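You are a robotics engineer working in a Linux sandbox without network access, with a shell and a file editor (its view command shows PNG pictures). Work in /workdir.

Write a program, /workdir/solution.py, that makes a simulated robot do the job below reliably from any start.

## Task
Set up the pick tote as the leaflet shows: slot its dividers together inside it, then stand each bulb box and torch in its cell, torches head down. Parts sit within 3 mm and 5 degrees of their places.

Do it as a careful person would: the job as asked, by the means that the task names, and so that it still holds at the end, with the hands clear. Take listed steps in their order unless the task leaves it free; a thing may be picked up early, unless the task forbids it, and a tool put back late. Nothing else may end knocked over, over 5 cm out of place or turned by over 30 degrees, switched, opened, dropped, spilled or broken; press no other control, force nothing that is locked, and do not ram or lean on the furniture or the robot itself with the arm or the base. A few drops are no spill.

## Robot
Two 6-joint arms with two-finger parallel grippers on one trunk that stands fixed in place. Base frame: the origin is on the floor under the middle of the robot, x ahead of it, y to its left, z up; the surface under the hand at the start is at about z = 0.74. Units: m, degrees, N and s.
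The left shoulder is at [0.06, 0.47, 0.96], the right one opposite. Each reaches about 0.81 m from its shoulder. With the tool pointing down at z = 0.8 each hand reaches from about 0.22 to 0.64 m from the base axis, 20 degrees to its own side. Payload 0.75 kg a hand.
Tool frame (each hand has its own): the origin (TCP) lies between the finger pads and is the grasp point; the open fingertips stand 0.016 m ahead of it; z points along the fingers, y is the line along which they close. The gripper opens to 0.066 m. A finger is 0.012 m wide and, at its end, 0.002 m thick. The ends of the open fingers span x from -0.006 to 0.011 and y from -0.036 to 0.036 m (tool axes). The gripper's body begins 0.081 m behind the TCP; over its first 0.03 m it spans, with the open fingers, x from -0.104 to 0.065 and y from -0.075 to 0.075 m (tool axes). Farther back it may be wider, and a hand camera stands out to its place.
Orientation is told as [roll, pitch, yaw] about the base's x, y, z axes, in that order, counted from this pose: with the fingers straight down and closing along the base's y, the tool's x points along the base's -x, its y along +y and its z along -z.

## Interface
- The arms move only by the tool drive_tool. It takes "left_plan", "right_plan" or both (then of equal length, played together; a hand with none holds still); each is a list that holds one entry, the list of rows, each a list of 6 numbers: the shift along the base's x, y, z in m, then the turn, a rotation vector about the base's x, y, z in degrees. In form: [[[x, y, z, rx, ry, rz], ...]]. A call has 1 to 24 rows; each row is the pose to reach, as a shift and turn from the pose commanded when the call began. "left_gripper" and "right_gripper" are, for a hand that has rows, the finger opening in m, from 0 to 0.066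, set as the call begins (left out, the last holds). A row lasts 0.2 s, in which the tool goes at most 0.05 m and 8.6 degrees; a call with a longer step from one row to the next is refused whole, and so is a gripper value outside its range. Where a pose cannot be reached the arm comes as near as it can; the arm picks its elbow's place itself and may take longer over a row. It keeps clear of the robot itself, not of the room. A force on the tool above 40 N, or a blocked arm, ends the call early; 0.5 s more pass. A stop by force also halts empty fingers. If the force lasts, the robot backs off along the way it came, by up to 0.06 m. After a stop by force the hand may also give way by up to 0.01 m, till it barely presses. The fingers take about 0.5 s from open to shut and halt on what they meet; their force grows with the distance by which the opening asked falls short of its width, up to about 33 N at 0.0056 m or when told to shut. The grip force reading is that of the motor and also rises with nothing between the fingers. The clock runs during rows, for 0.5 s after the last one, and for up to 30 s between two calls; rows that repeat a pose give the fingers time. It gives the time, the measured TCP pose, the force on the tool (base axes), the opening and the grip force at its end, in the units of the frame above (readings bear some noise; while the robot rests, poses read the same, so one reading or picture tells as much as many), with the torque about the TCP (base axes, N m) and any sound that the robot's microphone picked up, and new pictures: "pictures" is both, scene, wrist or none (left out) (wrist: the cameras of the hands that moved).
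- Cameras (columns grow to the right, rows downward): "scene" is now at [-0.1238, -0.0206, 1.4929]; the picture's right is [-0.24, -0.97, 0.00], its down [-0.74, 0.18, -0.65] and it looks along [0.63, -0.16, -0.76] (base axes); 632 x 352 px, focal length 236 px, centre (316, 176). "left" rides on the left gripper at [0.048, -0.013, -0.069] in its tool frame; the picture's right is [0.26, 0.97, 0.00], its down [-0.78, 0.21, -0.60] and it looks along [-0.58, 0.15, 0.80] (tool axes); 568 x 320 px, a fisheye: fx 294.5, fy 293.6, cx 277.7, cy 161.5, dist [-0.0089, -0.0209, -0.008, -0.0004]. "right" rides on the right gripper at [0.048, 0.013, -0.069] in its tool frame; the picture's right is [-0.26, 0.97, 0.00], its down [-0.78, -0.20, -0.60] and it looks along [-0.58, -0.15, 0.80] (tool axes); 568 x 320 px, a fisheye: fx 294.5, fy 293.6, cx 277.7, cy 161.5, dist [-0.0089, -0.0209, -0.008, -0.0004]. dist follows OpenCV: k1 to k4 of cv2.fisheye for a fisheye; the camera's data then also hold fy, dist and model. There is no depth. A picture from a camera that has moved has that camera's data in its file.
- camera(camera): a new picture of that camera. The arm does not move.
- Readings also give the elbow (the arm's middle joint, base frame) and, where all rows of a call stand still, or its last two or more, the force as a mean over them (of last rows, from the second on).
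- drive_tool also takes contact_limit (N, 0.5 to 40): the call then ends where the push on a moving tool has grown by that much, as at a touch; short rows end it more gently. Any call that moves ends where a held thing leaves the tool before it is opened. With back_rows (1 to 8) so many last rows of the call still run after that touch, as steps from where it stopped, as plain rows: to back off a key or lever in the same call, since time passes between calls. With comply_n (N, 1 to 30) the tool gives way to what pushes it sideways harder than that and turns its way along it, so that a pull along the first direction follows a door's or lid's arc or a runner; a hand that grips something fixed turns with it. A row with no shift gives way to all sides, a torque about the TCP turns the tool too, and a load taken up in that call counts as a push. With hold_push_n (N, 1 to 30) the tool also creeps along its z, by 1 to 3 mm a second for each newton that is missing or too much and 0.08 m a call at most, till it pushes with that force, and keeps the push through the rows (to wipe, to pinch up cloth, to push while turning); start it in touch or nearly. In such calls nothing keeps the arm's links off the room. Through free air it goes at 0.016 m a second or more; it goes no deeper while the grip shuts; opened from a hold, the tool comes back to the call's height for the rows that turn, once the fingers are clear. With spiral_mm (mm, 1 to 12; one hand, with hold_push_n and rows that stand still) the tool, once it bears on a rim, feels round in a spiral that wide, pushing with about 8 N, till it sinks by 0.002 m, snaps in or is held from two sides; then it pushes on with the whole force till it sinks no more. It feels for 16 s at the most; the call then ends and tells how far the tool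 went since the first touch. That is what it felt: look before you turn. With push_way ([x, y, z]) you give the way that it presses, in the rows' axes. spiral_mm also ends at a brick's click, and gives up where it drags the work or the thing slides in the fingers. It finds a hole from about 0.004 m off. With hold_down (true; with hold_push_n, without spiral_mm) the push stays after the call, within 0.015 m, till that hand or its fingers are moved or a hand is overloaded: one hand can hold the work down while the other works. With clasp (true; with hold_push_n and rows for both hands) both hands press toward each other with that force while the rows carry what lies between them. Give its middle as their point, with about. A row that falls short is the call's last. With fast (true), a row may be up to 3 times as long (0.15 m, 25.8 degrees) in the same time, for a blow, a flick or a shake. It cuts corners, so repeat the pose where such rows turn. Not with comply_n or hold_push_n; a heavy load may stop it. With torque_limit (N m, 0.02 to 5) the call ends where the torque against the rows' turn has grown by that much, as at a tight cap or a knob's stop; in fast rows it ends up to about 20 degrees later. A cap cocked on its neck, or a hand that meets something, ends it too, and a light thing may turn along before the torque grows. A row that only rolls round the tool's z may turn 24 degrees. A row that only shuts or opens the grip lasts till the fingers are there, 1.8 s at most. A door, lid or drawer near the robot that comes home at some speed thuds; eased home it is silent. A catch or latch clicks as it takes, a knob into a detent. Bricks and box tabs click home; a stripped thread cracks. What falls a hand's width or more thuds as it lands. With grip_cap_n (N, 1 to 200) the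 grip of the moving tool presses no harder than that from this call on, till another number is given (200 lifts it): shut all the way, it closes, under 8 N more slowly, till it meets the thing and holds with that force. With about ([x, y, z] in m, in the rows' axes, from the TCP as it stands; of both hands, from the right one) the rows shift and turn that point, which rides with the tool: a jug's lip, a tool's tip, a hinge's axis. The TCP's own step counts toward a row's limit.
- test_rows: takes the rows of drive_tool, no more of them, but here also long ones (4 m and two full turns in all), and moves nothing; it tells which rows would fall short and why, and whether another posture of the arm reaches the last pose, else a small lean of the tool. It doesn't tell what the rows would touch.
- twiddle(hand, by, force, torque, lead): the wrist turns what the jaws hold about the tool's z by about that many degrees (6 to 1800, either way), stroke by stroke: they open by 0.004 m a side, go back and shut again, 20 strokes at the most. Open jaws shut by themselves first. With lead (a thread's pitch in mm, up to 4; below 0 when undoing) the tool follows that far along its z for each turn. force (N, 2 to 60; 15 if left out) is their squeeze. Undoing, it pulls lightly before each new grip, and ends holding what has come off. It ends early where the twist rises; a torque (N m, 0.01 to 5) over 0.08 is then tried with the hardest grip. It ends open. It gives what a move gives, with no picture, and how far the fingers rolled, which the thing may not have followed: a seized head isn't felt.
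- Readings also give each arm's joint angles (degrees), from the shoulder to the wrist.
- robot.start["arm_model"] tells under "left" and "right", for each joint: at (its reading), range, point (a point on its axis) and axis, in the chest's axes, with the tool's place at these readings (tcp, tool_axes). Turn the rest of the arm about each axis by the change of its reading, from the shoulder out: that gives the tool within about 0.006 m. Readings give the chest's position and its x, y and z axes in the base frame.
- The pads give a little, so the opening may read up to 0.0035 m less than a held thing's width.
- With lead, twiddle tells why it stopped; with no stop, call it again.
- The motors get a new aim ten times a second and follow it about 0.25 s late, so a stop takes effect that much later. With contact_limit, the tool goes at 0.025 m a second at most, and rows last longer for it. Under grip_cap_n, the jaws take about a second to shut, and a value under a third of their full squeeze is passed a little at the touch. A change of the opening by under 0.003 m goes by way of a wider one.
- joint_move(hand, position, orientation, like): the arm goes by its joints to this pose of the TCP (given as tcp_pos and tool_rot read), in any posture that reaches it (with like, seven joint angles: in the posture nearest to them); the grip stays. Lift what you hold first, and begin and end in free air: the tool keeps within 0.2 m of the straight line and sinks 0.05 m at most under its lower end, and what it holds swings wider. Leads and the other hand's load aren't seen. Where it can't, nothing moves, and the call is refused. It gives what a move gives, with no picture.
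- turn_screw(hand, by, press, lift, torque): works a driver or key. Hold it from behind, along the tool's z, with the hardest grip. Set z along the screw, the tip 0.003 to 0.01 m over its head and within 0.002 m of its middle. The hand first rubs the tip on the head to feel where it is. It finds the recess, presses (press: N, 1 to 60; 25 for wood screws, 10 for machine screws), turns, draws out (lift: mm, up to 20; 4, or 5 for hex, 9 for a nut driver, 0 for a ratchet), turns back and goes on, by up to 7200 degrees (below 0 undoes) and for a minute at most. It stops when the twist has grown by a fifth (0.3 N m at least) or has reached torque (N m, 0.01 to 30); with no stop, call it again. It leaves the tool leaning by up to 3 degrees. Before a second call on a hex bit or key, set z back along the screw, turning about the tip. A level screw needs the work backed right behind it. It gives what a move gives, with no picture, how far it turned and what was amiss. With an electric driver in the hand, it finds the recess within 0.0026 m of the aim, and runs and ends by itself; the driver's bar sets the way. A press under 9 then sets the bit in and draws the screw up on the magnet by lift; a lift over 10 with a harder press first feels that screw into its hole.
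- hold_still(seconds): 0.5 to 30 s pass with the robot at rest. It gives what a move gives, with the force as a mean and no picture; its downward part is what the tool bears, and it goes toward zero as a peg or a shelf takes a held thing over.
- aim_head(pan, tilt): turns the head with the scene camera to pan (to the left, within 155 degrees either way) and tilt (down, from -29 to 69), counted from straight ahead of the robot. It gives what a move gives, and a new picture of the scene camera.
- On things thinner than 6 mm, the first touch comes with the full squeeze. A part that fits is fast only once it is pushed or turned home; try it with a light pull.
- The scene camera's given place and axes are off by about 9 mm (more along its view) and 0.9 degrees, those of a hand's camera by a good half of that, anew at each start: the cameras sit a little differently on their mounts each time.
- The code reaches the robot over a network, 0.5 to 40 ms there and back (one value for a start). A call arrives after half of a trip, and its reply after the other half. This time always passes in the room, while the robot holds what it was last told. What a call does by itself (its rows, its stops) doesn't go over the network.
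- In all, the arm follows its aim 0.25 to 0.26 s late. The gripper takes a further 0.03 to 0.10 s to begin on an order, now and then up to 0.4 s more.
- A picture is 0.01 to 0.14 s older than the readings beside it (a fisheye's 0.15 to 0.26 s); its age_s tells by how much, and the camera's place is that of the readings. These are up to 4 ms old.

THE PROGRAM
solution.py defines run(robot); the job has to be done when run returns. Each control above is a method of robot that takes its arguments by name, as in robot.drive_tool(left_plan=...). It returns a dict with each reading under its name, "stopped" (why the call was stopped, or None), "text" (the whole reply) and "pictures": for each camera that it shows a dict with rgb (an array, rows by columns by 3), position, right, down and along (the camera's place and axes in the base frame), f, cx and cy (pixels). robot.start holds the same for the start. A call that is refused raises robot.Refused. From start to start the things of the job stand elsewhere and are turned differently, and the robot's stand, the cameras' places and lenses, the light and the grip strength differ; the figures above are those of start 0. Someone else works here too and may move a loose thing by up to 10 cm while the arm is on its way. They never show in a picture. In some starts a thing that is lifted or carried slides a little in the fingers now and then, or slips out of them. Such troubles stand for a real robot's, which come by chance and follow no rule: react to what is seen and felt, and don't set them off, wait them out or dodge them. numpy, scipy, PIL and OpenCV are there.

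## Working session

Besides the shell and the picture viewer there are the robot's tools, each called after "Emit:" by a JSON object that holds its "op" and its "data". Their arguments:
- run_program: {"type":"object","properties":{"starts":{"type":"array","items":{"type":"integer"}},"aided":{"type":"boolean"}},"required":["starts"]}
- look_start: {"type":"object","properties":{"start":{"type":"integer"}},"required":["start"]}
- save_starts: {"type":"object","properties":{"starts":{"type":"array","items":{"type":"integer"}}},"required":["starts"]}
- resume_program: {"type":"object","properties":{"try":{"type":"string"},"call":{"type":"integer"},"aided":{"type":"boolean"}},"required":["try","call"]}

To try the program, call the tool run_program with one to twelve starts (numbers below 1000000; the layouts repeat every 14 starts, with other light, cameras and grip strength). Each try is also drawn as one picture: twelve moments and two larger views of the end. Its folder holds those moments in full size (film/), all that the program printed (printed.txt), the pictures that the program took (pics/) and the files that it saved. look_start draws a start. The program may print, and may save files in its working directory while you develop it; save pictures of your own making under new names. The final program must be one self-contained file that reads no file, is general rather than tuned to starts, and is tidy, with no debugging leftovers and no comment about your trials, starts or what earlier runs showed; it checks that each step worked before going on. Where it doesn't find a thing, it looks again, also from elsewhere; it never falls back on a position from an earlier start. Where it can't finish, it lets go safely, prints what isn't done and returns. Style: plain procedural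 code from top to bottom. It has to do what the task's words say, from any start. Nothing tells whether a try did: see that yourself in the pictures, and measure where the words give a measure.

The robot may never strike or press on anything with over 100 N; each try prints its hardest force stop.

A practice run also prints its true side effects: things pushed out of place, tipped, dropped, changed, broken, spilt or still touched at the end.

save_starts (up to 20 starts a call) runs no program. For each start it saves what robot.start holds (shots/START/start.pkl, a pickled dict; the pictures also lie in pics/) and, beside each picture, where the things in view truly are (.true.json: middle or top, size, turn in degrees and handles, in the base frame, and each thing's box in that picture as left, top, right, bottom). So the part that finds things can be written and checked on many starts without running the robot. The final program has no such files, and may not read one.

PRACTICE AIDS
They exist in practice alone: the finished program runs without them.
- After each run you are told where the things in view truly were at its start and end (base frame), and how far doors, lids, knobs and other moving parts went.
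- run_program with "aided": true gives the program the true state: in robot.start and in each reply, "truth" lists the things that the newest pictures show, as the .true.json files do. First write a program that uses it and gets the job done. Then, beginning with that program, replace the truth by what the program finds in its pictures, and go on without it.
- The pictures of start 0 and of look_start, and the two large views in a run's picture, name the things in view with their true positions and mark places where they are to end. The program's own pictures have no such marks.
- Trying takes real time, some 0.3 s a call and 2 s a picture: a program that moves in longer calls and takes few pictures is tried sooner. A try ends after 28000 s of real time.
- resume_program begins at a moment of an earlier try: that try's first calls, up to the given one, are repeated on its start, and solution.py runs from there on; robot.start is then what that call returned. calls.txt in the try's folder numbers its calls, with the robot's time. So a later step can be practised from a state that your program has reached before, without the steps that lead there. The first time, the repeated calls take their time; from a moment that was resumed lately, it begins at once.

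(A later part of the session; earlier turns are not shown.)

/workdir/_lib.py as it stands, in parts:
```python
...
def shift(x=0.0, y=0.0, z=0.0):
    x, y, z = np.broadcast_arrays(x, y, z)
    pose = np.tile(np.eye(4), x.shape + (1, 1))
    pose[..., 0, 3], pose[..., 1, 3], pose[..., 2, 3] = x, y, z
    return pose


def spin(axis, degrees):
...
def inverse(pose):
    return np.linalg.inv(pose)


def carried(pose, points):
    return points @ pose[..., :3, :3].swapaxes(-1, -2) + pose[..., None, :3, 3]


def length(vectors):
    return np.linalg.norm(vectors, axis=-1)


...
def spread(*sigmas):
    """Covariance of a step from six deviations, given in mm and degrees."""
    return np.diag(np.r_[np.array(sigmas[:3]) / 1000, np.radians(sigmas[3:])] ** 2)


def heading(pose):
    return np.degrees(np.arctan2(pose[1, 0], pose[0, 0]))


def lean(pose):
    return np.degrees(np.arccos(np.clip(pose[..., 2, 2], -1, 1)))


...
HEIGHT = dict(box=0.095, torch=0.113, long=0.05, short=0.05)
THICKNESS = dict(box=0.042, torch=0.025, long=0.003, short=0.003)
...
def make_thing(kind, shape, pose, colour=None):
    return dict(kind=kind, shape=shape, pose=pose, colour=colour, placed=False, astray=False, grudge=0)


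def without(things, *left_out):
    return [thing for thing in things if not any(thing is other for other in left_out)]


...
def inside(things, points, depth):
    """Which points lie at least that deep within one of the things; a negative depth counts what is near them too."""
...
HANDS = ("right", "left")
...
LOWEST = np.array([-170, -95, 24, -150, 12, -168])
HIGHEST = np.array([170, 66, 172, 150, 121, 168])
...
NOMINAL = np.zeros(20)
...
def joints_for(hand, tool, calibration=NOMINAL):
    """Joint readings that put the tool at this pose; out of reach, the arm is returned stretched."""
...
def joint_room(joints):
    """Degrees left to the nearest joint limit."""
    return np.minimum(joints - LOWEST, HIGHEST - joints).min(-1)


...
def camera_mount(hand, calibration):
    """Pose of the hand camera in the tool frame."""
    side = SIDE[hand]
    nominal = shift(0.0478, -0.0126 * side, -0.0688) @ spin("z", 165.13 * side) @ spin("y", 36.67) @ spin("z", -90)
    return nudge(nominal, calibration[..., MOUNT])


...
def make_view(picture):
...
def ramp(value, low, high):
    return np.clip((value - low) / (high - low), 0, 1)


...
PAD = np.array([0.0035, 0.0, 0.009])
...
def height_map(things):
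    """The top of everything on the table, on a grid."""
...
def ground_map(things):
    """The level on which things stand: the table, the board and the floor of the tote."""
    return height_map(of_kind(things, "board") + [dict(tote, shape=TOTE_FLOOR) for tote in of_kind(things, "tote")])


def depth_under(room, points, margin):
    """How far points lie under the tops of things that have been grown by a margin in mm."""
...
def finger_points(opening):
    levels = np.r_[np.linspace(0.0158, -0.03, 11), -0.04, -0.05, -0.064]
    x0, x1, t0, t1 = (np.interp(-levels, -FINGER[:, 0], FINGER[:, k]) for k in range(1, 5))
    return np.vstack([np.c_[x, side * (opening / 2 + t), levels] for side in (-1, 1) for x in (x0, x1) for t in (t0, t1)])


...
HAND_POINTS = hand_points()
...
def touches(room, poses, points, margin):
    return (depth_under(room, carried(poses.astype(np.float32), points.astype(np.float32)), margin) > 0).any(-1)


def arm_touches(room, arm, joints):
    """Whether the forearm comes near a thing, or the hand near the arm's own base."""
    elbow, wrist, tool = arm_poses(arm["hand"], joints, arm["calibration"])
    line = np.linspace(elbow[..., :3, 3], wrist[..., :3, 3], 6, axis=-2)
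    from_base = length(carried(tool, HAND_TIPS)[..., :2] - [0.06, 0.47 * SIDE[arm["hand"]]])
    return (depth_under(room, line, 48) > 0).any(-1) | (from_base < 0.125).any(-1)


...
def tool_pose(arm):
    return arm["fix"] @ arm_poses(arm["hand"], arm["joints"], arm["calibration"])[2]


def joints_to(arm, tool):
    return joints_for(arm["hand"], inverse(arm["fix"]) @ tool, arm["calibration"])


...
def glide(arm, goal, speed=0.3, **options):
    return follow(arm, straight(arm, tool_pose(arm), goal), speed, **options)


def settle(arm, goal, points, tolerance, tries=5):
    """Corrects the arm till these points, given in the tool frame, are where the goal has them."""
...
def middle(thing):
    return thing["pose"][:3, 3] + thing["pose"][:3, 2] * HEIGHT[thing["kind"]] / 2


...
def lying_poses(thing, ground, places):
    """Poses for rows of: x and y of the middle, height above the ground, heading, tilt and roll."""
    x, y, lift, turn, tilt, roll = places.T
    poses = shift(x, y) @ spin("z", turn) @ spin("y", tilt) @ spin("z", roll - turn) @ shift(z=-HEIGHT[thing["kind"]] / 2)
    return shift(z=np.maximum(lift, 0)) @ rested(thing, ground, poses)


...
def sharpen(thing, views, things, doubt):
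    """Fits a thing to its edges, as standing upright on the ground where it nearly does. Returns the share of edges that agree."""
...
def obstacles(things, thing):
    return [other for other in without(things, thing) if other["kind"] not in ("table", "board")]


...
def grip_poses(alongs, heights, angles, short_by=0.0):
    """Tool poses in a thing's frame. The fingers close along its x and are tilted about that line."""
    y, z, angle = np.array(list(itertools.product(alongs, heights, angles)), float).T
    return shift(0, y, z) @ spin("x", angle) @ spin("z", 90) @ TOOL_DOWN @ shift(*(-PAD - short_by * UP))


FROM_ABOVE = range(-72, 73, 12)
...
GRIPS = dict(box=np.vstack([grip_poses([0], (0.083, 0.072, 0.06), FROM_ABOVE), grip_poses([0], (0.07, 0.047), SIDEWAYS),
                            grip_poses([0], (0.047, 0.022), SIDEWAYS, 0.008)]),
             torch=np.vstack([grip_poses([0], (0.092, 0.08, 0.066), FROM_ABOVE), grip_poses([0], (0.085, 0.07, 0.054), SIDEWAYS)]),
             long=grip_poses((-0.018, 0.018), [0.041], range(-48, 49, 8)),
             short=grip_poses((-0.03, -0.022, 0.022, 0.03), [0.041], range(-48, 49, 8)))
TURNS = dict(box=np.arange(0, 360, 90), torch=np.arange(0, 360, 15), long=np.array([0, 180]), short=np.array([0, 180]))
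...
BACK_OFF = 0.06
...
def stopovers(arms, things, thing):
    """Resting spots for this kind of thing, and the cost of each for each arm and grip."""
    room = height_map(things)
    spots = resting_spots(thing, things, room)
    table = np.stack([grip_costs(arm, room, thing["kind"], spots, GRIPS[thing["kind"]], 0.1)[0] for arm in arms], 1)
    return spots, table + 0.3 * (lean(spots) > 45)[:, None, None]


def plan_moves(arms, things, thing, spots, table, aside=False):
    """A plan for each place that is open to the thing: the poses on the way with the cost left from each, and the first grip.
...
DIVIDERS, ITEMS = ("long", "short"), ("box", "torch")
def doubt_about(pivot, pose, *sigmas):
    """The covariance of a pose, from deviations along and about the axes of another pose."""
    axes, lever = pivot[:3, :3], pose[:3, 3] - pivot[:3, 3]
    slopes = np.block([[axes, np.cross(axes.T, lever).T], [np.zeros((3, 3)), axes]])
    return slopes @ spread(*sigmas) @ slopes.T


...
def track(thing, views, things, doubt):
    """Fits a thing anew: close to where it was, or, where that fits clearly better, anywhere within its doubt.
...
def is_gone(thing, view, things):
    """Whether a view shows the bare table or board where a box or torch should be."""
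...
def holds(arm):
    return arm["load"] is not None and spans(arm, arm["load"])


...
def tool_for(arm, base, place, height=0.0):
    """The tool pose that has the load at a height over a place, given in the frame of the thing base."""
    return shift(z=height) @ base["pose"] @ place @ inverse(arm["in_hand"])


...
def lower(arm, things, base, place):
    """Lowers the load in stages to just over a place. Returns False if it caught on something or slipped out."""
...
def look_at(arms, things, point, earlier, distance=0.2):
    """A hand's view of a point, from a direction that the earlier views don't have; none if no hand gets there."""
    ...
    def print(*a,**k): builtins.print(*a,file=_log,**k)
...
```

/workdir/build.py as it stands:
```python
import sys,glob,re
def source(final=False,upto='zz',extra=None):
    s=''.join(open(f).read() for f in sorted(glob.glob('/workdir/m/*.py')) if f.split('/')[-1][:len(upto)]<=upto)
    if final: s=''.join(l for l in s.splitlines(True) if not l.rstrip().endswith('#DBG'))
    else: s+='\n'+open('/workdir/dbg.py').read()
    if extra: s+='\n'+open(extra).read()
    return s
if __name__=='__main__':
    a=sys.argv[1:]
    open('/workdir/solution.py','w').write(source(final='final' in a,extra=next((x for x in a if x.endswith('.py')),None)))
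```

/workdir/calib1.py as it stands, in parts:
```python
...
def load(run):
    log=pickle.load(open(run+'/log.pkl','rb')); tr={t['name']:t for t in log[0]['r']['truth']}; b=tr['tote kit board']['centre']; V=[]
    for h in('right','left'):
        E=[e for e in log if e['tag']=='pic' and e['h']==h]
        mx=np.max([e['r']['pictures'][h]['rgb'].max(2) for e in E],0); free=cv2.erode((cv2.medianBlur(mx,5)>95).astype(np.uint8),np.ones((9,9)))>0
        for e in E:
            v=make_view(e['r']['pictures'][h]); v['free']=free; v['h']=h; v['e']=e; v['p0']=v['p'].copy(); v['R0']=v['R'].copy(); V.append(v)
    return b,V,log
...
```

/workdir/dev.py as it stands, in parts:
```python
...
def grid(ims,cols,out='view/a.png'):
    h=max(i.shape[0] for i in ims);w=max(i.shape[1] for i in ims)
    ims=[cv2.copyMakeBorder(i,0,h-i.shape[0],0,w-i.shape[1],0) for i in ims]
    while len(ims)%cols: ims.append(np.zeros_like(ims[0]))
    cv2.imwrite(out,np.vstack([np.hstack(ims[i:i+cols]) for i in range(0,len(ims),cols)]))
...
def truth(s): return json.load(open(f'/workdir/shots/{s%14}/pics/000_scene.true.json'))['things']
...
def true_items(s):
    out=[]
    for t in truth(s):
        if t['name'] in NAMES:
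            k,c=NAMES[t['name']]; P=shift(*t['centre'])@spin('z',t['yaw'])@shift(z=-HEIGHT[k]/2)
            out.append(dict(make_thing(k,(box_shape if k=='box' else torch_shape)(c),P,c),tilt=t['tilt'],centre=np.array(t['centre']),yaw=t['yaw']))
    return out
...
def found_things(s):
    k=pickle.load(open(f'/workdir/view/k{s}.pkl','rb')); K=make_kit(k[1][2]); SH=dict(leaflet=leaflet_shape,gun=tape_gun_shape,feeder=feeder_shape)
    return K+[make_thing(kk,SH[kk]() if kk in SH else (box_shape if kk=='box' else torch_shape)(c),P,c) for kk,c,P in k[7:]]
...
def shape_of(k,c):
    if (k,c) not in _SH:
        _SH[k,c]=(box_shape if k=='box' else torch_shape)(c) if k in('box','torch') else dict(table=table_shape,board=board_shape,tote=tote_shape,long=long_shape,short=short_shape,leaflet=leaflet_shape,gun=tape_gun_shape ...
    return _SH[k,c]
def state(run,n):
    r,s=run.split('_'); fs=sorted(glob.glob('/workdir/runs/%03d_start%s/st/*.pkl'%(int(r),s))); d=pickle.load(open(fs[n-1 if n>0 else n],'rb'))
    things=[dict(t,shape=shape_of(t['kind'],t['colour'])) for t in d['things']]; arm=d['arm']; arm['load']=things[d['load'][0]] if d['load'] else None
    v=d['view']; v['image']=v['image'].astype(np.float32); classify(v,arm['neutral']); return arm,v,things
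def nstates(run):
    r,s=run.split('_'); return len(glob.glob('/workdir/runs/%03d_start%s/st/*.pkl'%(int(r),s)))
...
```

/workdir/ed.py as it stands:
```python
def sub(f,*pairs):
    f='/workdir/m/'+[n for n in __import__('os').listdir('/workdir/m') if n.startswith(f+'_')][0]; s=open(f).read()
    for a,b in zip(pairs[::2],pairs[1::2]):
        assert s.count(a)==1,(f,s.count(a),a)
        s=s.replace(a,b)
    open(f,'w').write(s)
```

View /workdir/view/a.png

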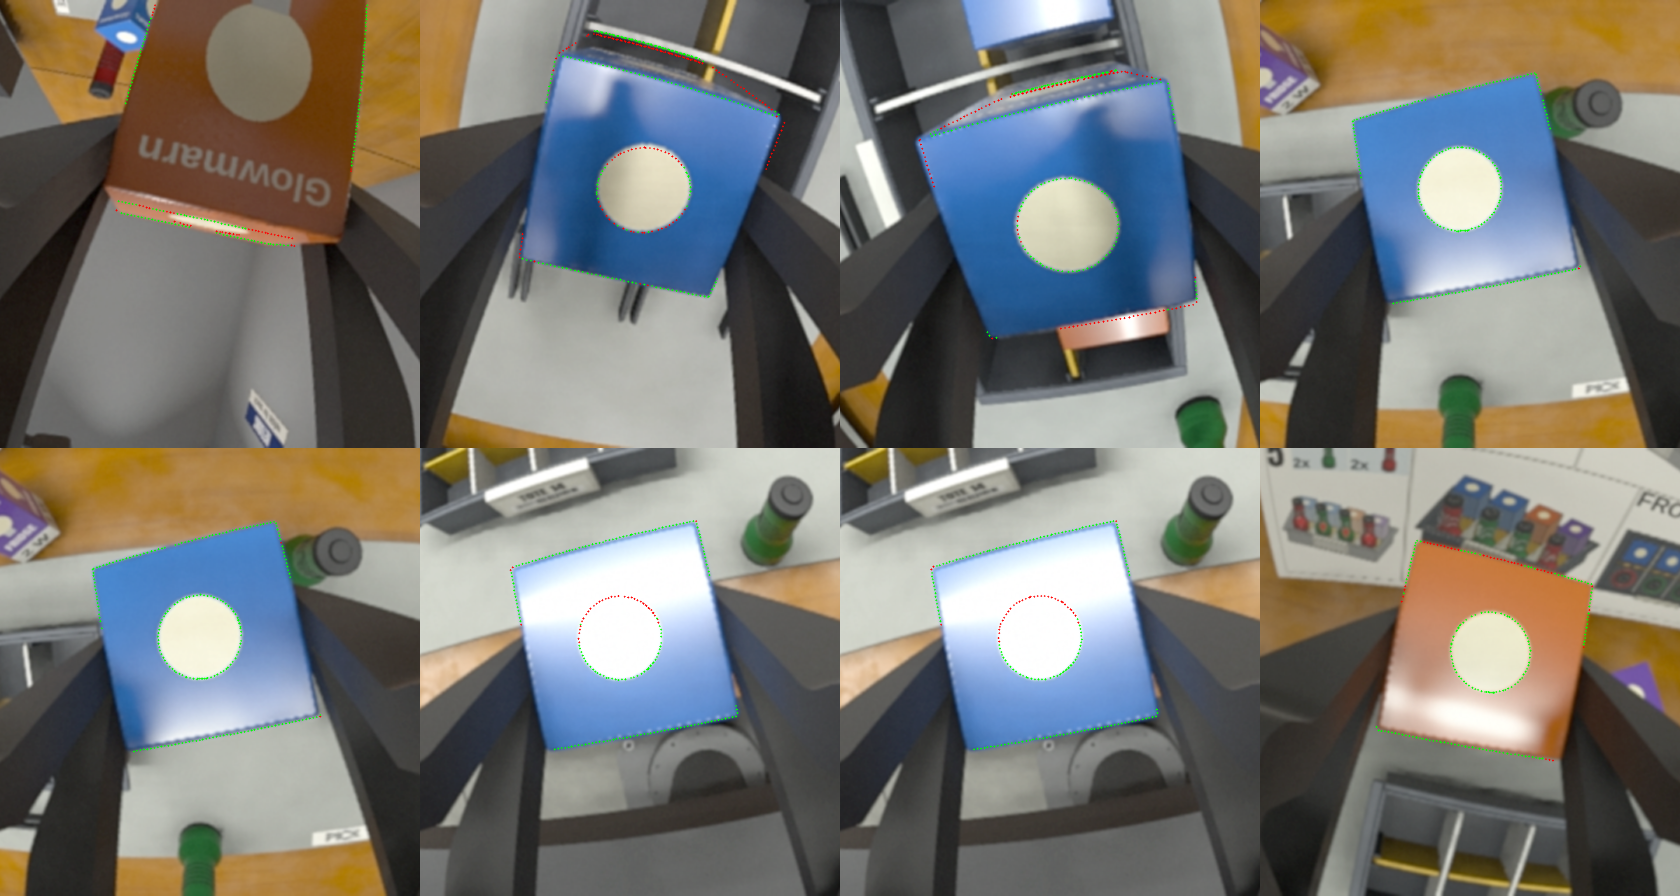

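```bash
cd /workdir && cat > e2.py <<'EOF'
from ed import sub
sub('j','''    centre = thing["pose"] @ shift(z=HEIGHT[thing["kind"]] / 2)
    sigmas = (0.6, 2, 1, 1, 2, 0.6) if thing["kind"] in DIVIDERS else (3, 3, 3, 3, 3, 5)
    fit = track(thing, views, things, doubt_about(centre, thing["pose"], *sigmas))
    if thing["kind"] in ITEMS and fit is not None:
        if fit < 0.3 or is_gone(thing, views[-1], things):
            return False
        sharpen(thing, views, things, spread(1, 1, 1, 1, 1, 2))
    return fit is None or fit > 0.3
''','''    prior = thing["pose"]
    centre = prior @ shift(z=HEIGHT[thing["kind"]] / 2)
    if thing["kind"] in DIVIDERS:
        fit = track(thing, views, things, doubt_about(centre, prior, 0.6, 2, 1, 1, 2, 0.6))
        return fit is None or fit > 0.3
    upright_fit = lean(prior) < 1 and track(thing, views, things, spread(3, 3, 0.3, 0.05, 0.05, 5)) or 0
    if upright_fit < 0.6:
        upright, thing["pose"] = thing["pose"], prior
        fit = track(thing, views, things, doubt_about(centre, prior, 3, 3, 3, 3, 3, 5))
        if fit is None or max(fit, upright_fit) < 0.3:
            return fit is None
        if fit < upright_fit + 0.1:
            thing["pose"] = upright
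        else:
            sharpen(thing, views, things, spread(1, 1, 1, 1, 1, 2))
    return not is_gone(thing, views[-1], things)
''',
'''        load, tool = arm["load"], tool_pose(arm)
        track(load, [view], things, doubt_about(tool @ shift(*PAD), load["pose"], 3, 0.4, 3, 0.8, 5, 0.8))
        arm["in_hand"] = inverse(tool) @ load["pose"]
''','''        track(arm["load"], [view], things, sliding_doubt(arm))
        arm["in_hand"] = inverse(tool_pose(arm)) @ arm["load"]["pose"]
''',
'''def look(arm, things):''','''def sliding_doubt(arm):
    """How a load may slide between the pads. A divider stays upright in the hand, so it slides mostly along its height."""
    pads, pose = tool_pose(arm) @ shift(*PAD), arm["load"]["pose"]
    if arm["load"]["kind"] in ITEMS:
        return doubt_about(pads, pose, 2.5, 0.6, 3, 1, 4, 1)
    return doubt_about(shift(*(pads - pose)[:3, 3]) @ pose, pose, 0.4, 1, 3, 3, 0.8, 0.8)


def look(arm, things):''',
'''def steer(arm''','''def can_put(arm, base, place):
    """Whether the hand still holds its load, and can take it down to a place as it sits in the fingers now."""
    return holds(arm) and all(joint_room(joints_to(arm, tool_for(arm, base, place, height))) > -3 for height in (0, 0.057))


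def steer(arm''',
'''    for _ in range(4):
        settle(arm, tool_for(arm, base, place, height), carried''','''    for _ in range(4):
        if not can_put(arm, base, place):
            break
        settle(arm, tool_for(arm, base, place, height), carried''',
'''        if miss < tolerance or not holds(arm):
            break
''','''        if miss < tolerance:
            break
''',
'''        if not holds(arm) or glide(''','''        if not can_put(arm, base, place) or glide(''',
'''        steer(arm, things, base, place, height, 0.0018)
    return holds(arm)
''','''        steer(arm, things, base, place, height, 0.0018)
    return can_put(arm, base, place)
''',
'''    if not any(holds(arm) and lower(arm, things, base, place) for _ in range(4)):
        return "it doesn't go in" if holds(arm) else "it slipped out"
''','''    if not any(can_put(arm, base, place) and lower(arm, things, base, place) for _ in range(4)):
        return "it doesn't go in" if can_put(arm, base, place) else "its place is out of reach" if holds(arm) else "it slipped out"
''')
sub('k','''        else:
            plan["values"][target[2]] = np.inf''','''        elif trouble == "it doesn't go in":
            plan["values"][target[2]] = np.inf''',
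'''    for y in (0.06, -0.06, 0.0):
        views += look_at(arms, things, carried(tote["pose"], np.array([[0, y, 0.08]]))[0], views, 0.18)
''','''    for y in (0.04, -0.04, 0.0):
        before = tote["pose"]
        new = look_at(arms, things, carried(tote["pose"], np.array([[0, y, 0.09]]))[0], views, 0.25)
        views = [dict(view, pose=tote["pose"] @ inverse(before) @ view["pose"]) for view in views] + new
''')
sub('i','''ramp(swing[some], 20, 50) + 0.4 * ramp(joints[0, :, 2], 65, 24) ** 2''','''ramp(swing[some], 20, 50) + 0.8 * ramp(joints[..., 2].min(0), 60, 24) ** 2''',
'''def grip_costs(arm''','''def blind_cost(kind, grips):
    """A box that the hand's camera sees only from one end could tilt in the fingers unnoticed."""
    eye = carried(grips, camera_mount("right", NOMINAL)[None, :3, 3] * [1, 0, 1])[:, 0]
    return 0.5 * ramp(length(eye[:, :2]), 0.044, 0.03) * (kind == "box")


def grip_costs(arm''',
'''    return costs.min(1) + abs(skew) / 9, turns''','''    return costs.min(1) + blind_cost(kind, grips) + abs(skew) / 9, turns''')
sub('g','''    return dict(make_view(arm["robot"].camera(''','''    if arm["reply"].get("truth") is not None: reply = arm["robot"].camera(camera=arm["hand"]); return dict(make_view(reply["pictures"][arm["hand"]]), joints=arm["joints"], truth=reply.get("truth"))  #DBG
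    return dict(make_view(arm["robot"].camera(''')
EOF
python3 e2.py; sed -i 's/if arm\["reply"\].get("truth") is not None: reply/if arm["robot"].start.get("truth") is not None: reply/' m/g_survey.py; grep -n "purple" runs/015_start12/dbg.txt | cut -c1-150 | head; tail -5 runs/015_start12/dbg.txt | cut -c1-150; cat t10.py
```

```text
25:   search purple [0.66 0.03 0.74] lean 14 value 7.48 share 0.70 fit 0.76 merit 1.46
885:Not in place: purple bulb box.
      track red 42/116 [-1.1  0.4 -0.6  0.1  0.4 -0.3]
      track red 44/113 [-1.5 -1.8 -0.4 -0.9  0.7 -0.5]
      track red 42/117 [-1.1  0.3 -0.6  0.1  0.4 -0.3]
DONE None True misfit 0.07
Not in place: purple bulb box.
from dev import *
for s in map(int,sys.argv[1:]):
    K=found_things(s); log=pickle.load(open(f'runs/011_start{s}/log.pkl','rb')); arms=[log[h] for h in HANDS]; t=time.time(); out=[]
    for kind in ('long','short','box','torch'):
        for _ in range(12):
            w=[k for k in of_kind(K,kind) if not k['placed']]
            if not w: break
            p=next_move(arms,K,w)
            if p is None: out.append('!!%s stuck'%[x['colour'] for x in w]); break
            th=p['thing']; sk=abs((th['pose']@p['grip'])[2,1]); a=dict(p['arm'],load=th,in_hand=inverse(p['grip'])); P,fin=plan_put(a,K,p)
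            (p['cost']>1.5 or not fin) and out.append('%s%s%s %.1f %d>%d%s'%('~' if sk>0.15 else '',th['colour'][:2],a['hand'][0].upper(),p['cost'],180-lean(th['pose']@p['grip']),180-lean(P@p['grip']),'' if fin else '(%s)'%('lie' if lean(P)>45 else 'st')))
            th['pose']=P; th['placed']=fin
    print(s,'%.0fs'%(time.time()-t),' | '.join(out),flush=True)
```

```bash
cd /workdir && sed -i 's/P,fin=plan_put(a,K,p)/P,fin,_=plan_put(a,K,p)/' t10.py && (OMP_NUM_THREADS=1 python3 t10.py 14 15 16 17 18 19 > /tmp/o1 & sleep 3; OMP_NUM_THREADS=1 python3 t10.py 20 21 22 23 24 25 > /tmp/o2; wait); cat /tmp/o1 /tmp/o2; python3 - <<'EOF'
from dev import *
arm,v,T=state('15_12',nstates('15_12'))
for t in T:
    if not t['placed']: print(t['kind'],t['colour'],t['pose'][:3,3]*1000,t['pose'][:3,2],heading(t['pose']))
print([t for t in truth(12) if 'fridge' in t['name'] or 'leaf' in t['name']])
EOF
ls runs/015_start12/ runs/015_start12/film
```

```text
14 20s whL 1.9 16>16(st) | whR 1.6 32>32 | orL 1.9 0>0(st)
15 28s orL 1.8 0>0(st) | ~grR 3.8 27>7(lie)
16 22s blR 2.7 28>59(st)
17 23s whL 1.8 0>0(st) | puR 5.2 31>24(lie) | orL 2.0 48>48 | puR 2.7 41>48(st) | grR 4.1 32>31(lie)
18 20s whL 1.8 0>0(st) | orL 5.1 35>36(lie)
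20 25s whR 2.2 32>32 | orL 1.9 11>11(st) | !!['blue'] stuck | reR 3.9 31>32(lie)
21 31s whL 2.0 24>24(st) | blR 4.8 12>11(lie) | orL 3.6 0>0(lie) | blL 1.8 0>0(st) | ~grR 3.9 27>7(lie) | reR 3.5 3>3(lie)
22 18s whL 1.8 0>0(st) | orL 1.9 48>48 | reR 3.9 21>20(lie)
23 26s whR 1.8 32>32 | puR 4.1 12>11(lie) | blR 3.5 12>11(lie) | orL 1.8 0>0(st)
24 23s grR 4.0 20>20(lie)
25 26s whR 1.5 32>32 | blL 1.9 11>11(st) | orL 4.6 45>11(lie) | puR 3.8 31>18(lie) | puR 2.6 41>48(st)
table None [489.44  76.19 749.  ] [0. 0. 1.] -0.05218820428039418
board None [489.44  76.19 749.  ] [0. 0. 1.] -0.05218820428039418
tote None [514.34  76.42 749.  ] [0. 0. 1.] -0.09612620291148198
leaflet None [746.22 120.67 740.08] [-0. -0.  1.] 9.369235553349982
gun blue [ 710.58 -448.31  739.97] [0. 0. 1.] 1.6379307845799582
feeder None [614.27 623.52 740.  ] [-0.  0.  1.] -0.4081563521683889
box purple [661.01  33.15 745.09] [0.2  0.11 0.98] 32.25152378727503
[{'name': 'fridge bulb box', 'centre': [0.674, 0.032, 0.791], 'size': [0.042, 0.042, 0.095], 'yaw': -59.0, 'tilt': 13, 'foot_top_z': [0.74, 0.842], 'box': [305, 132, 320, 158]}]
runs/015_start12/:
calls.txt
dbg.txt
film
film.png
pics
printed.txt
servo.pkl
solution.py
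st

runs/015_start12/film:
00_0s.png
01_36s.png
02_86s.png
03_137s.png
04_206s.png
05_277s.png
06_419s.png
07_533s.png
08_640s.png
09_744s.png
10_892s.png
11_952s.pngTraceback (most recent call last):
  File "/workdir/t10.py", line 3, in <module>
    K=found_things(s); log=pickle.load(open(f'runs/011_start{s}/log.pkl','rb')); arms=[log[h] for h in HANDS]; t=time.time(); out=[]
  File "/workdir/dev.py", line 45, in found_things
    k=pickle.load(open(f'/workdir/view/k{s}.pkl','rb')); K=make_kit(k[1][2]); SH=dict(leaflet=leaflet_shape,gun=tape_gun_shape,feeder=feeder_shape)
                  ~~~~^^^^^^^^^^^^^^^^^^^^^^^^^^^^^^^^
FileNotFoundError: [Errno 2] No such file or directory: '/workdir/view/k19.pkl'
```

```bash
cd /workdir && cat > t20.py <<'EOF'
from dev import *
import _lib
arm,v,T=state('15_12',nstates('15_12'))
arms={}
for k in range(nstates('15_12'),0,-1):
    a,_,_=state('15_12',k); arms.setdefault(a['hand'],a)
    if len(arms)==2: break
th=[t for t in T if t['colour']=='purple'][0]
room=height_map(without(T,th))
for h,a in arms.items():
    tools=(th['pose']@spin('z',TURNS['box']))[:,None]@GRIPS['box']; tools=tools.reshape(-1,4,4)
    J=joints_for(h,tools,a['calibration']); sp=joint_room(J)
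    st=np.stack([tools, tools @ shift(z=-BACK_OFF), shift(z=BACK_OFF) @ tools]); sp3=joint_room(joints_for(h,st,a['calibration'])).min(0)
    i=np.nonzero((sp>0)&(tools[:,2,2]<-0.35))[0]
    print(h,len(i))
    for k in i: print('  tilt %.0f slant %.2f spare %.0f %.0f'%(180-lean(tools[k]),tools[k,2,1],sp[k],sp3[k]),J[k].round(),touches(room,tools[k:k+1],finger_points(.049),1),touches(room,tools[k:k+1],HAND_POINTS,3),arm_touches(room,a,J[k]))
EOF
OMP_NUM_THREADS=1 python3 t20.py | cut -c1-120 | head -50; python3 -c "
import cv2
im=cv2.imread('/workdir/runs/015_start12/film/11_952s.png'); print(im.shape); cv2.imwrite('/workdir/view/a.png',im)"
```

```text
left 0
right 0
(400, 640, 3)
```

View /workdir/view/a.png

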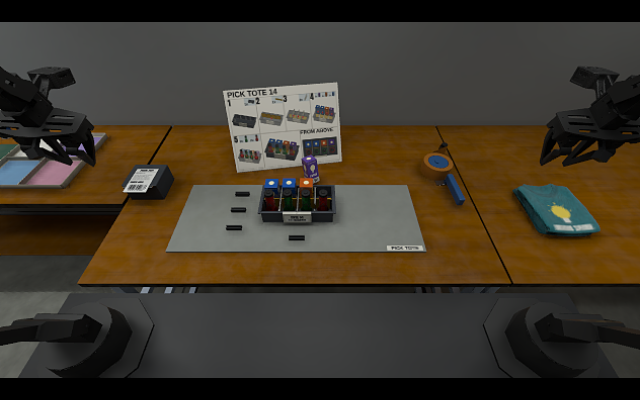

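```bash
cd /workdir && python3 - <<'EOF'
from dev import *
R=[]
for s in range(14):
    b=[t for t in truth(s) if t['name']=='tote kit board'][0]['centre']
    for t in true_items(s):
        c=t['centre']; d=min(np.hypot(c[0]-.06,c[1]-y) for y in(.47,-.47)); R.append((d,s,t['colour'],c[0],c[1],t['tilt'],t['yaw'],c[0]-b[0],c[1]-b[1],np.hypot(c[0],c[1])))
R.sort(reverse=True)
for r in R[:12]: print('%.3f L%d %s (%.3f %.3f) tilt %d yaw %d rel (%.2f %.2f) r %.3f'%r)
A=np.array([r[3:] for r in R]); print(A.min(0),A.max(0),len(A),(A[:,2]>45).sum(),((A[:,2]>2)&(A[:,2]<45)).sum())
EOF
grep -h "gripped" runs/015_*/dbg.txt | awk '{print $2}' | sort | uniq -c | tr '\n' ' '
```

```text
0.754 L12 purple (0.674 0.032) tilt 13 yaw -59 rel (0.18 -0.04) r 0.675
0.720 L6 blue (0.648 0.054) tilt 90 yaw 117 rel (0.21 0.23) r 0.650
0.701 L4 orange (0.635 0.069) tilt 90 yaw 136 rel (0.19 0.10) r 0.639
0.689 L12 blue (0.633 -0.087) tilt 0 yaw 99 rel (0.14 -0.16) r 0.639
0.688 L10 green (0.626 -0.079) tilt 0 yaw -88 rel (0.18 -0.10) r 0.631
0.680 L12 orange (0.670 0.170) tilt 0 yaw 3 rel (0.18 0.10) r 0.691
0.679 L3 blue (0.630 0.101) tilt 0 yaw 147 rel (0.19 0.13) r 0.638
0.678 L4 green (0.580 -0.035) tilt 0 yaw 75 rel (0.14 -0.01) r 0.581
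0.677 L13 orange (0.661 0.159) tilt 90 yaw 59 rel (0.22 0.24) r 0.680
0.674 L11 orange (0.586 0.049) tilt 57 yaw -1 rel (0.19 0.08) r 0.588
0.668 L3 purple (0.635 -0.130) tilt 83 yaw 85 rel (0.19 -0.10) r 0.648
0.664 L2 red (0.626 -0.123) tilt 0 yaw 93 rel (0.18 -0.14) r 0.638
[   0.28   -0.63    0.   -179.     -0.14   -0.51    0.32] [  0.7    0.49  95.   180.     0.25   0.49   0.87] 112 23 4
      9 0.0018      12 0.0019       4 0.002       1 0.0021      14 0.0258       4 0.0259      15 0.026       3 0.0261       1 0.0267      16 0.0408      21 0.0409       5 0.041       3 0.0411 
```

```bash
cd /workdir && cat > t21.py <<'EOF'
from dev import *
# coverage of far items
kind=sys.argv[1]; run=sys.argv[2] if len(sys.argv)>2 else '15_12'
arms={}
for k in range(nstates(run),0,-1):
    a,_,T=state(run,k); arms.setdefault(a['hand'],a)
    if len(arms)==2: break
arms=[dict(arms[h],load=None) for h in HANDS]
T=[t for t in T if t['kind'] not in ITEMS]; rng=np.random.default_rng(0)
col='blue' if kind=='box' else 'red'; th=make_thing(kind,shape_of(kind,col),None,col); ground=ground_map(T)
t0=time.time(); ways=stopovers(arms,T,th); print('stop %.1fs'%(time.time()-t0),len(ways[0])); R=[]
while len(R)<150:
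    x,y=rng.uniform(.55,.69),rng.uniform(-.22,.22); d=min(np.hypot(x-.06,y-s) for s in(.47,-.47))
    if not .64<d<.76: continue
    lying=len(R)%3>0; turn=rng.uniform(0,360)
    th['pose']=lying_poses(th,ground,np.array([[x,y,0,turn,(90 if kind=='box' else 94)*lying,turn]]))[0]
    if inside(obstacles(T,None),carried(th['pose'],th['shape']['points']),-0.02).any(): continue
    p=min(plan_moves(arms,T+[th],th,*ways),key=lambda p:p['cost']); R.append((lying,d,p['cost'],x,y,turn%180))
R=np.array(R)
for l in(0,1):
    print('lying' if l else 'standing',' '.join('d%.2f: %d/%d'%(d,((R[:,2]<20)&m).sum(),m.sum()) for d in(.64,.67,.70,.73) for m in [(R[:,0]==l)&(R[:,1]>d)&(R[:,1]<d+.03)]),'time %.0f'%(time.time()-t0))
print(' | '.join('%d %.2f %.2f %d'%(r[0],r[3],r[4],r[5]) for r in R[(R[:,2]>20)&(R[:,1]<.725)][:16]))
EOF
(OMP_NUM_THREADS=1 python3 t21.py box > /tmp/o1 & sleep 3; OMP_NUM_THREADS=1 python3 t21.py torch > /tmp/o2; wait); cat /tmp/o1 /tmp/o2
```

```text
stop 2.4s 348
standing d0.64: 10/10 d0.67: 16/16 d0.70: 11/12 d0.73: 7/12 time 13
lying d0.64: 23/23 d0.67: 16/28 d0.70: 18/28 d0.73: 1/21 time 13
1 0.67 0.13 86 | 1 0.68 -0.20 116 | 1 0.66 -0.08 97 | 1 0.64 0.09 60 | 1 0.66 -0.12 130 | 0 0.67 0.09 105 | 1 0.64 -0.06 118 | 1 0.67 0.13 20 | 1 0.65 0.10 52 | 1 0.68 -0.15 126 | 1 0.66 0.08 148 | 1 0.67 -0.14 89 | 1 0.64 -0.10 130 | 1 0.63 0.10 106 | 1 0.65 0.08 56 | 1 0.64 0.11 59
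stop 3.1s 283
standing d0.64: 15/15 d0.67: 15/15 d0.70: 14/14 d0.73: 3/6 time 16
lying d0.64: 21/22 d0.67: 19/30 d0.70: 7/27 d0.73: 2/21 time 16
1 0.64 0.06 41 | 1 0.65 -0.05 48 | 1 0.67 0.13 86 | 1 0.69 0.17 116 | 1 0.65 -0.21 92 | 1 0.68 -0.16 131 | 1 0.66 -0.08 97 | 1 0.67 0.14 60 | 1 0.64 0.09 60 | 1 0.68 0.12 149 | 1 0.66 -0.12 130 | 1 0.64 -0.06 118 | 1 0.65 0.10 52 | 1 0.68 -0.15 126 | 1 0.66 0.08 148 | 1 0.69 0.15 100
```

```bash
cd /workdir && cat > e2.py <<'EOF'
from ed import sub
sub('i','''FROM_ABOVE = range(-72, 73, 12)
SIDEWAYS = [side * angle for side in (-1, 1) for angle in (78, 90, 102, 114, 126, 138)]
GRIPS = dict(box=np.vstack([grip_poses([0], (0.083, 0.072, 0.06), FROM_ABOVE), grip_poses([0], (0.07, 0.047), SIDEWAYS),
                            grip_poses([0], (0.047, 0.022), SIDEWAYS, 0.008)]),
             torch=np.vstack([grip_poses([0], (0.092, 0.08, 0.066), FROM_ABOVE), grip_poses([0], (0.085, 0.07, 0.054), SIDEWAYS)]),
''','''FROM_ABOVE = range(-72, 73, 12)
SIDEWAYS = [side * angle for side in (-1, 1) for angle in (78, 90, 102, 114, 126, 138, 150)]
GRIPS = dict(box=np.vstack([grip_poses([0], (0.083, 0.072, 0.06), FROM_ABOVE), grip_poses([0], (0.07, 0.047), SIDEWAYS),
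                            grip_poses([0], (0.083, 0.047, 0.018), SIDEWAYS + [-54, -42, -30, 30, 42, 54], 0.009)]),
             torch=np.vstack([grip_poses([0], (0.092, 0.08, 0.066), FROM_ABOVE), grip_poses([0], (0.085, 0.07, 0.054), SIDEWAYS),
                              grip_poses([0], (0.054,), SIDEWAYS + [-66, -54, -42, 42, 54, 66], 0.004)]),
''','slant=0.55','slant=0.78','< -0.35)','< -0.17)',
'''    skews = (0, -11, 11, -22, 22) if kind == "box" and lean(thing["pose"]) > 45 else (0,)''','''    skews = (0, -11, 11, -22, 22) if kind == "box" else (0,)''')
EOF
python3 e2.py; (OMP_NUM_THREADS=1 python3 t21.py box > /tmp/o1 & sleep 3; OMP_NUM_THREADS=1 python3 t21.py torch > /tmp/o2; wait); cat /tmp/o1 /tmp/o2; OMP_NUM_THREADS=1 python3 t10.py 20
```

```text
stop 3.8s 348
standing d0.64: 10/10 d0.67: 16/16 d0.70: 12/12 d0.73: 12/12 time 17
lying d0.64: 23/23 d0.67: 18/28 d0.70: 20/28 d0.73: 1/21 time 17
1 0.68 -0.20 116 | 1 0.66 -0.08 97 | 1 0.64 0.09 60 | 1 0.66 -0.12 130 | 1 0.64 -0.06 118 | 1 0.65 0.10 52 | 1 0.68 -0.15 126 | 1 0.66 0.08 148 | 1 0.64 -0.10 130 | 1 0.63 0.10 106 | 1 0.65 0.08 56 | 1 0.64 0.11 59 | 1 0.66 0.16 47 | 1 0.67 -0.11 89 | 1 0.64 0.12 117 | 1 0.65 0.09 65
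stop 3.2s 283
standing d0.64: 15/15 d0.67: 15/15 d0.70: 14/14 d0.73: 4/6 time 25
lying d0.64: 22/22 d0.67: 22/30 d0.70: 14/27 d0.73: 2/21 time 25
1 0.64 0.06 41 | 1 0.67 0.13 86 | 1 0.69 0.17 116 | 1 0.66 -0.08 97 | 1 0.64 0.09 60 | 1 0.68 0.12 149 | 1 0.65 0.10 52 | 1 0.66 0.08 148 | 1 0.69 0.15 100 | 1 0.62 -0.01 92 | 1 0.64 0.04 122 | 1 0.69 0.12 119 | 1 0.63 0.10 106 | 1 0.65 0.08 56 | 1 0.66 0.11 124 | 1 0.63 -0.03 90
20 35s whR 2.2 32>32 | orL 1.9 11>11(st) | !!['blue'] stuck | ~reR 3.9 21>20(lie)
```

```bash
cd /workdir && cat > t20.py <<'EOF'
from dev import *
def why(arms,T,th,n=6):
    room=height_map(without(T,th)); kind=th['kind']
    for a in arms:
        h=a['hand']; G=GRIPS[kind]
        tools=np.concatenate([((th['pose']@spin('z',TURNS[kind]+s))[:,None]@G).reshape(-1,4,4) for s in ((0,-11,11,-22,22) if kind=='box' else (0,))]); gi=np.arange(len(tools))%len(G)
        J=joints_for(h,tools,a['calibration']); sp=joint_room(J)
        st=np.stack([tools, tools @ shift(z=-BACK_OFF), shift(z=BACK_OFF) @ tools]); JJ=joints_for(h,st,a['calibration']); sp3=joint_room(JJ)
        i=np.nonzero((sp>0)&(tools[:,2,2]<-0.17))[0]; print(h,len(i))
        fp=finger_points(THICKNESS[kind]+.007); bad=lambda k:int(touches(room,tools[k:k+1],fp,1)[0])+int(touches(room,tools[k:k+1],HAND_POINTS,3)[0])+(sp3[:,k].min()<0)
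        for k in sorted(i,key=bad)[:n]: print('  g%d tilt %.0f slant %.2f'%(gi[k],180-lean(tools[k]),tools[k,2,1]),sp3[:,k].round(),J[k].round(),'fing %.0f hand %.0f'%(1e3*depth_under(room,carried(tools[k],fp),1).max(),1e3*depth_under(room,carried(tools[k],HAND_POINTS),3).max()),arm_touches(room,a,J[k]),'swing',np.abs(JJ[:,k]-J[k]).max().round())
K=found_things(20); log=pickle.load(open(f'runs/011_start20/log.pkl','rb')); arms=[log[h] for h in HANDS]
th=max([t for t in K if t['colour']=='blue' and t['kind']=='box'],key=lambda t:t['pose'][0,3]); print(middle(th),th['pose'][:3,2])
why(arms,[t for t in K if t['kind'] not in ITEMS],th)
a,_,T=state('15_12',nstates('15_12')); T=[t for t in T if t['kind'] not in ITEMS]
for x,y,turn in((.66,.08,148),(.66,.08,328),(.65,.09,65)):
    th['pose']=lying_poses(th,ground_map(T),np.array([[x,y,0,turn,90,turn]]))[0]; print(middle(th)); why(arms[1:],T,th,3)
EOF
OMP_NUM_THREADS=1 python3 t20.py | cut -c1-150
```

```text
[0.65 0.04 0.76] [0.89 0.45 0.01]
right 0
left 4
  g109 tilt 68 slant 0.93 [ 2.  9. 10.] [ -34.   64.   67. -135.   27. -115.] fing 18 hand 31 False swing 20.0
  g116 tilt 68 slant -0.93 [ 2. 10. 10.] [ -33.   64.   66. -133.   27.   64.] fing 18 hand 44 False swing 20.0
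  g111 tilt 73 slant 0.93 [ 0. -2.  7.] [-44.  66.  67. 148.  32. -47.] fing 52 hand 48 True swing 20.0
  g118 tilt 73 slant -0.93 [ 0. -4.  5.] [-43.  65.  68. 150.  32. 131.] fing 74 hand 56 False swing 20.0
[0.66 0.08 0.77]
left 100
  g1 tilt 32 slant -0.19 [ 3. 16.  9.] [-30.  63.  46. -13.  45.  12.] fing -6 hand 15 False swing 15.0
  g28 tilt 43 slant -0.19 [ 4. 12. 10.] [-30.  62.  53. -21.  27.  19.] fing -3 hand 30 False swing 18.0
  g102 tilt 49 slant -0.19 [ 5.  4. 12.] [-31.  61.  57. -31.  19.  30.] fing -3 hand 33 False swing 19.0
[0.66 0.08 0.77]
left 58
  g65 tilt 49 slant -0.19 [ 3.  4. 10.] [-31.  63.  54. -29.  20.  27.] fing -6 hand 36 False swing 20.0
  g99 tilt 49 slant -0.19 [ 6.  4. 12.] [-31.  60.  58. -32.  19.  30.] fing -3 hand 33 False swing 19.0
  g118 tilt 37 slant -0.19 [ 8. 20. 14.] [-30.  58.  56. -17.  34.  16.] fing -3 hand 17 False swing 15.0
[0.65 0.09 0.77]
left 29
  g0 tilt 80 slant 0.98 [0. 3. 7.] [ -25.   66.   72. -146.   43. -112.] fing 24 hand 95 True swing 18.0
  g13 tilt 80 slant 0.98 [0. 1. 5.] [ -26.   66.   72. -148.   43. -111.] fing 76 hand 96 True swing 19.0
  g69 tilt 79 slant 0.98 [1. 0. 4.] [-38.  65.  74. 148.  45. -63.] fing 78 hand 94 True swing 18.0
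```

```bash
cd /workdir && python3 - <<'EOF'
import pickle,numpy as np
s=pickle.load(open('shots/0/start.pkl','rb'))
for j in s['arm_model']['right']['joints'] if isinstance(s['arm_model']['right'],dict) and 'joints' in s['arm_model']['right'] else s['arm_model']['right']: print(j if not isinstance(j,dict) else j['range'],end=' ')
EOF
cat > t22.py <<'EOF'
from dev import *
exec(open('t20.py').read().split("K=found_things")[0])
K=found_things(20); log=pickle.load(open(f'runs/011_start20/log.pkl','rb')); arms=[log[h] for h in HANDS]
th=max([t for t in K if t['colour']=='blue' and t['kind']=='box'],key=lambda t:t['pose'][0,3])
L.HIGHEST[1]=70; L.LOWEST[4]=8
GRIPS['box']=grip_poses([0,.008,-.008],(0.01,0.018,),[s*a for s in(-1,1) for a in range(126,160,3)],0.006)
why(arms[:1],[t for t in K if t['kind'] not in ITEMS],th,8)
EOF
OMP_NUM_THREADS=1 python3 t22.py | cut -c1-150
```

```text
at range point axis slides tcp tool_axes right 18
  g53 tilt 53 slant -0.20 [0. 1. 7.] [  45.   70.   42.  -26.   16. -139.] fing 4 hand 58 False swing 28.0
  g54 tilt 56 slant -0.20 [1. 0. 8.] [  45.   69.   45.  -41.   12. -124.] fing 8 hand 66 False swing 47.0
  g55 tilt 58 slant -0.20 [1. 3. 5.] [  46.   69.   48.  -63.   10. -102.] fing 11 hand 65 False swing 52.0
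  g56 tilt 61 slant -0.20 [1. 6. 3.] [ 46.  69.  50. -89.  10. -76.] fing 15 hand 74 False swing 42.0
  g57 tilt 64 slant -0.20 [ 0. 11.  3.] [  46.   70.   51. -110.   12.  -55.] fing 19 hand 83 False swing 30.0
  g114 tilt 56 slant 0.20 [0. 0. 8.] [ 45.  70.  44. -37.  13.  52.] fing 3 hand 44 False swing 44.0
  g115 tilt 58 slant 0.20 [1. 2. 6.] [ 45.  69.  46. -57.  11.  72.] fing 6 hand 49 False swing 54.0
  g116 tilt 61 slant 0.20 [1. 6. 3.] [ 46.  69.  49. -83.  10.  98.] fing 10 hand 54 False swing 45.0
```

```bash
cd /workdir && python3 - <<'EOF'
from dev import *
K=found_things(20)
H=height_map(K)[0]; im=cv2.applyColorMap((np.clip((H-0.74)/0.13,0,1)*255).astype(np.uint8),cv2.COLORMAP_VIRIDIS)[::-1,::-1][100:600,200:1150]
a=cv2.imread('shots/6/pics/000_scene.png'); a=cv2.resize(a[60:260,130:510],None,fx=2.5,fy=2.5,interpolation=cv2.INTER_CUBIC)
grid([im,a],1)
import pickle
s=pickle.load(open('shots/0/start.pkl','rb')); print(s['arm_model']['right']['range'])
EOF
```

```text
[[-175.0, 175.0], [-104.0, 70.0], [0.0, 0.0], [2.0, 178.0], [-175.0, 175.0], [-105.0, 126.0], [-175.0, 175.0]]
```

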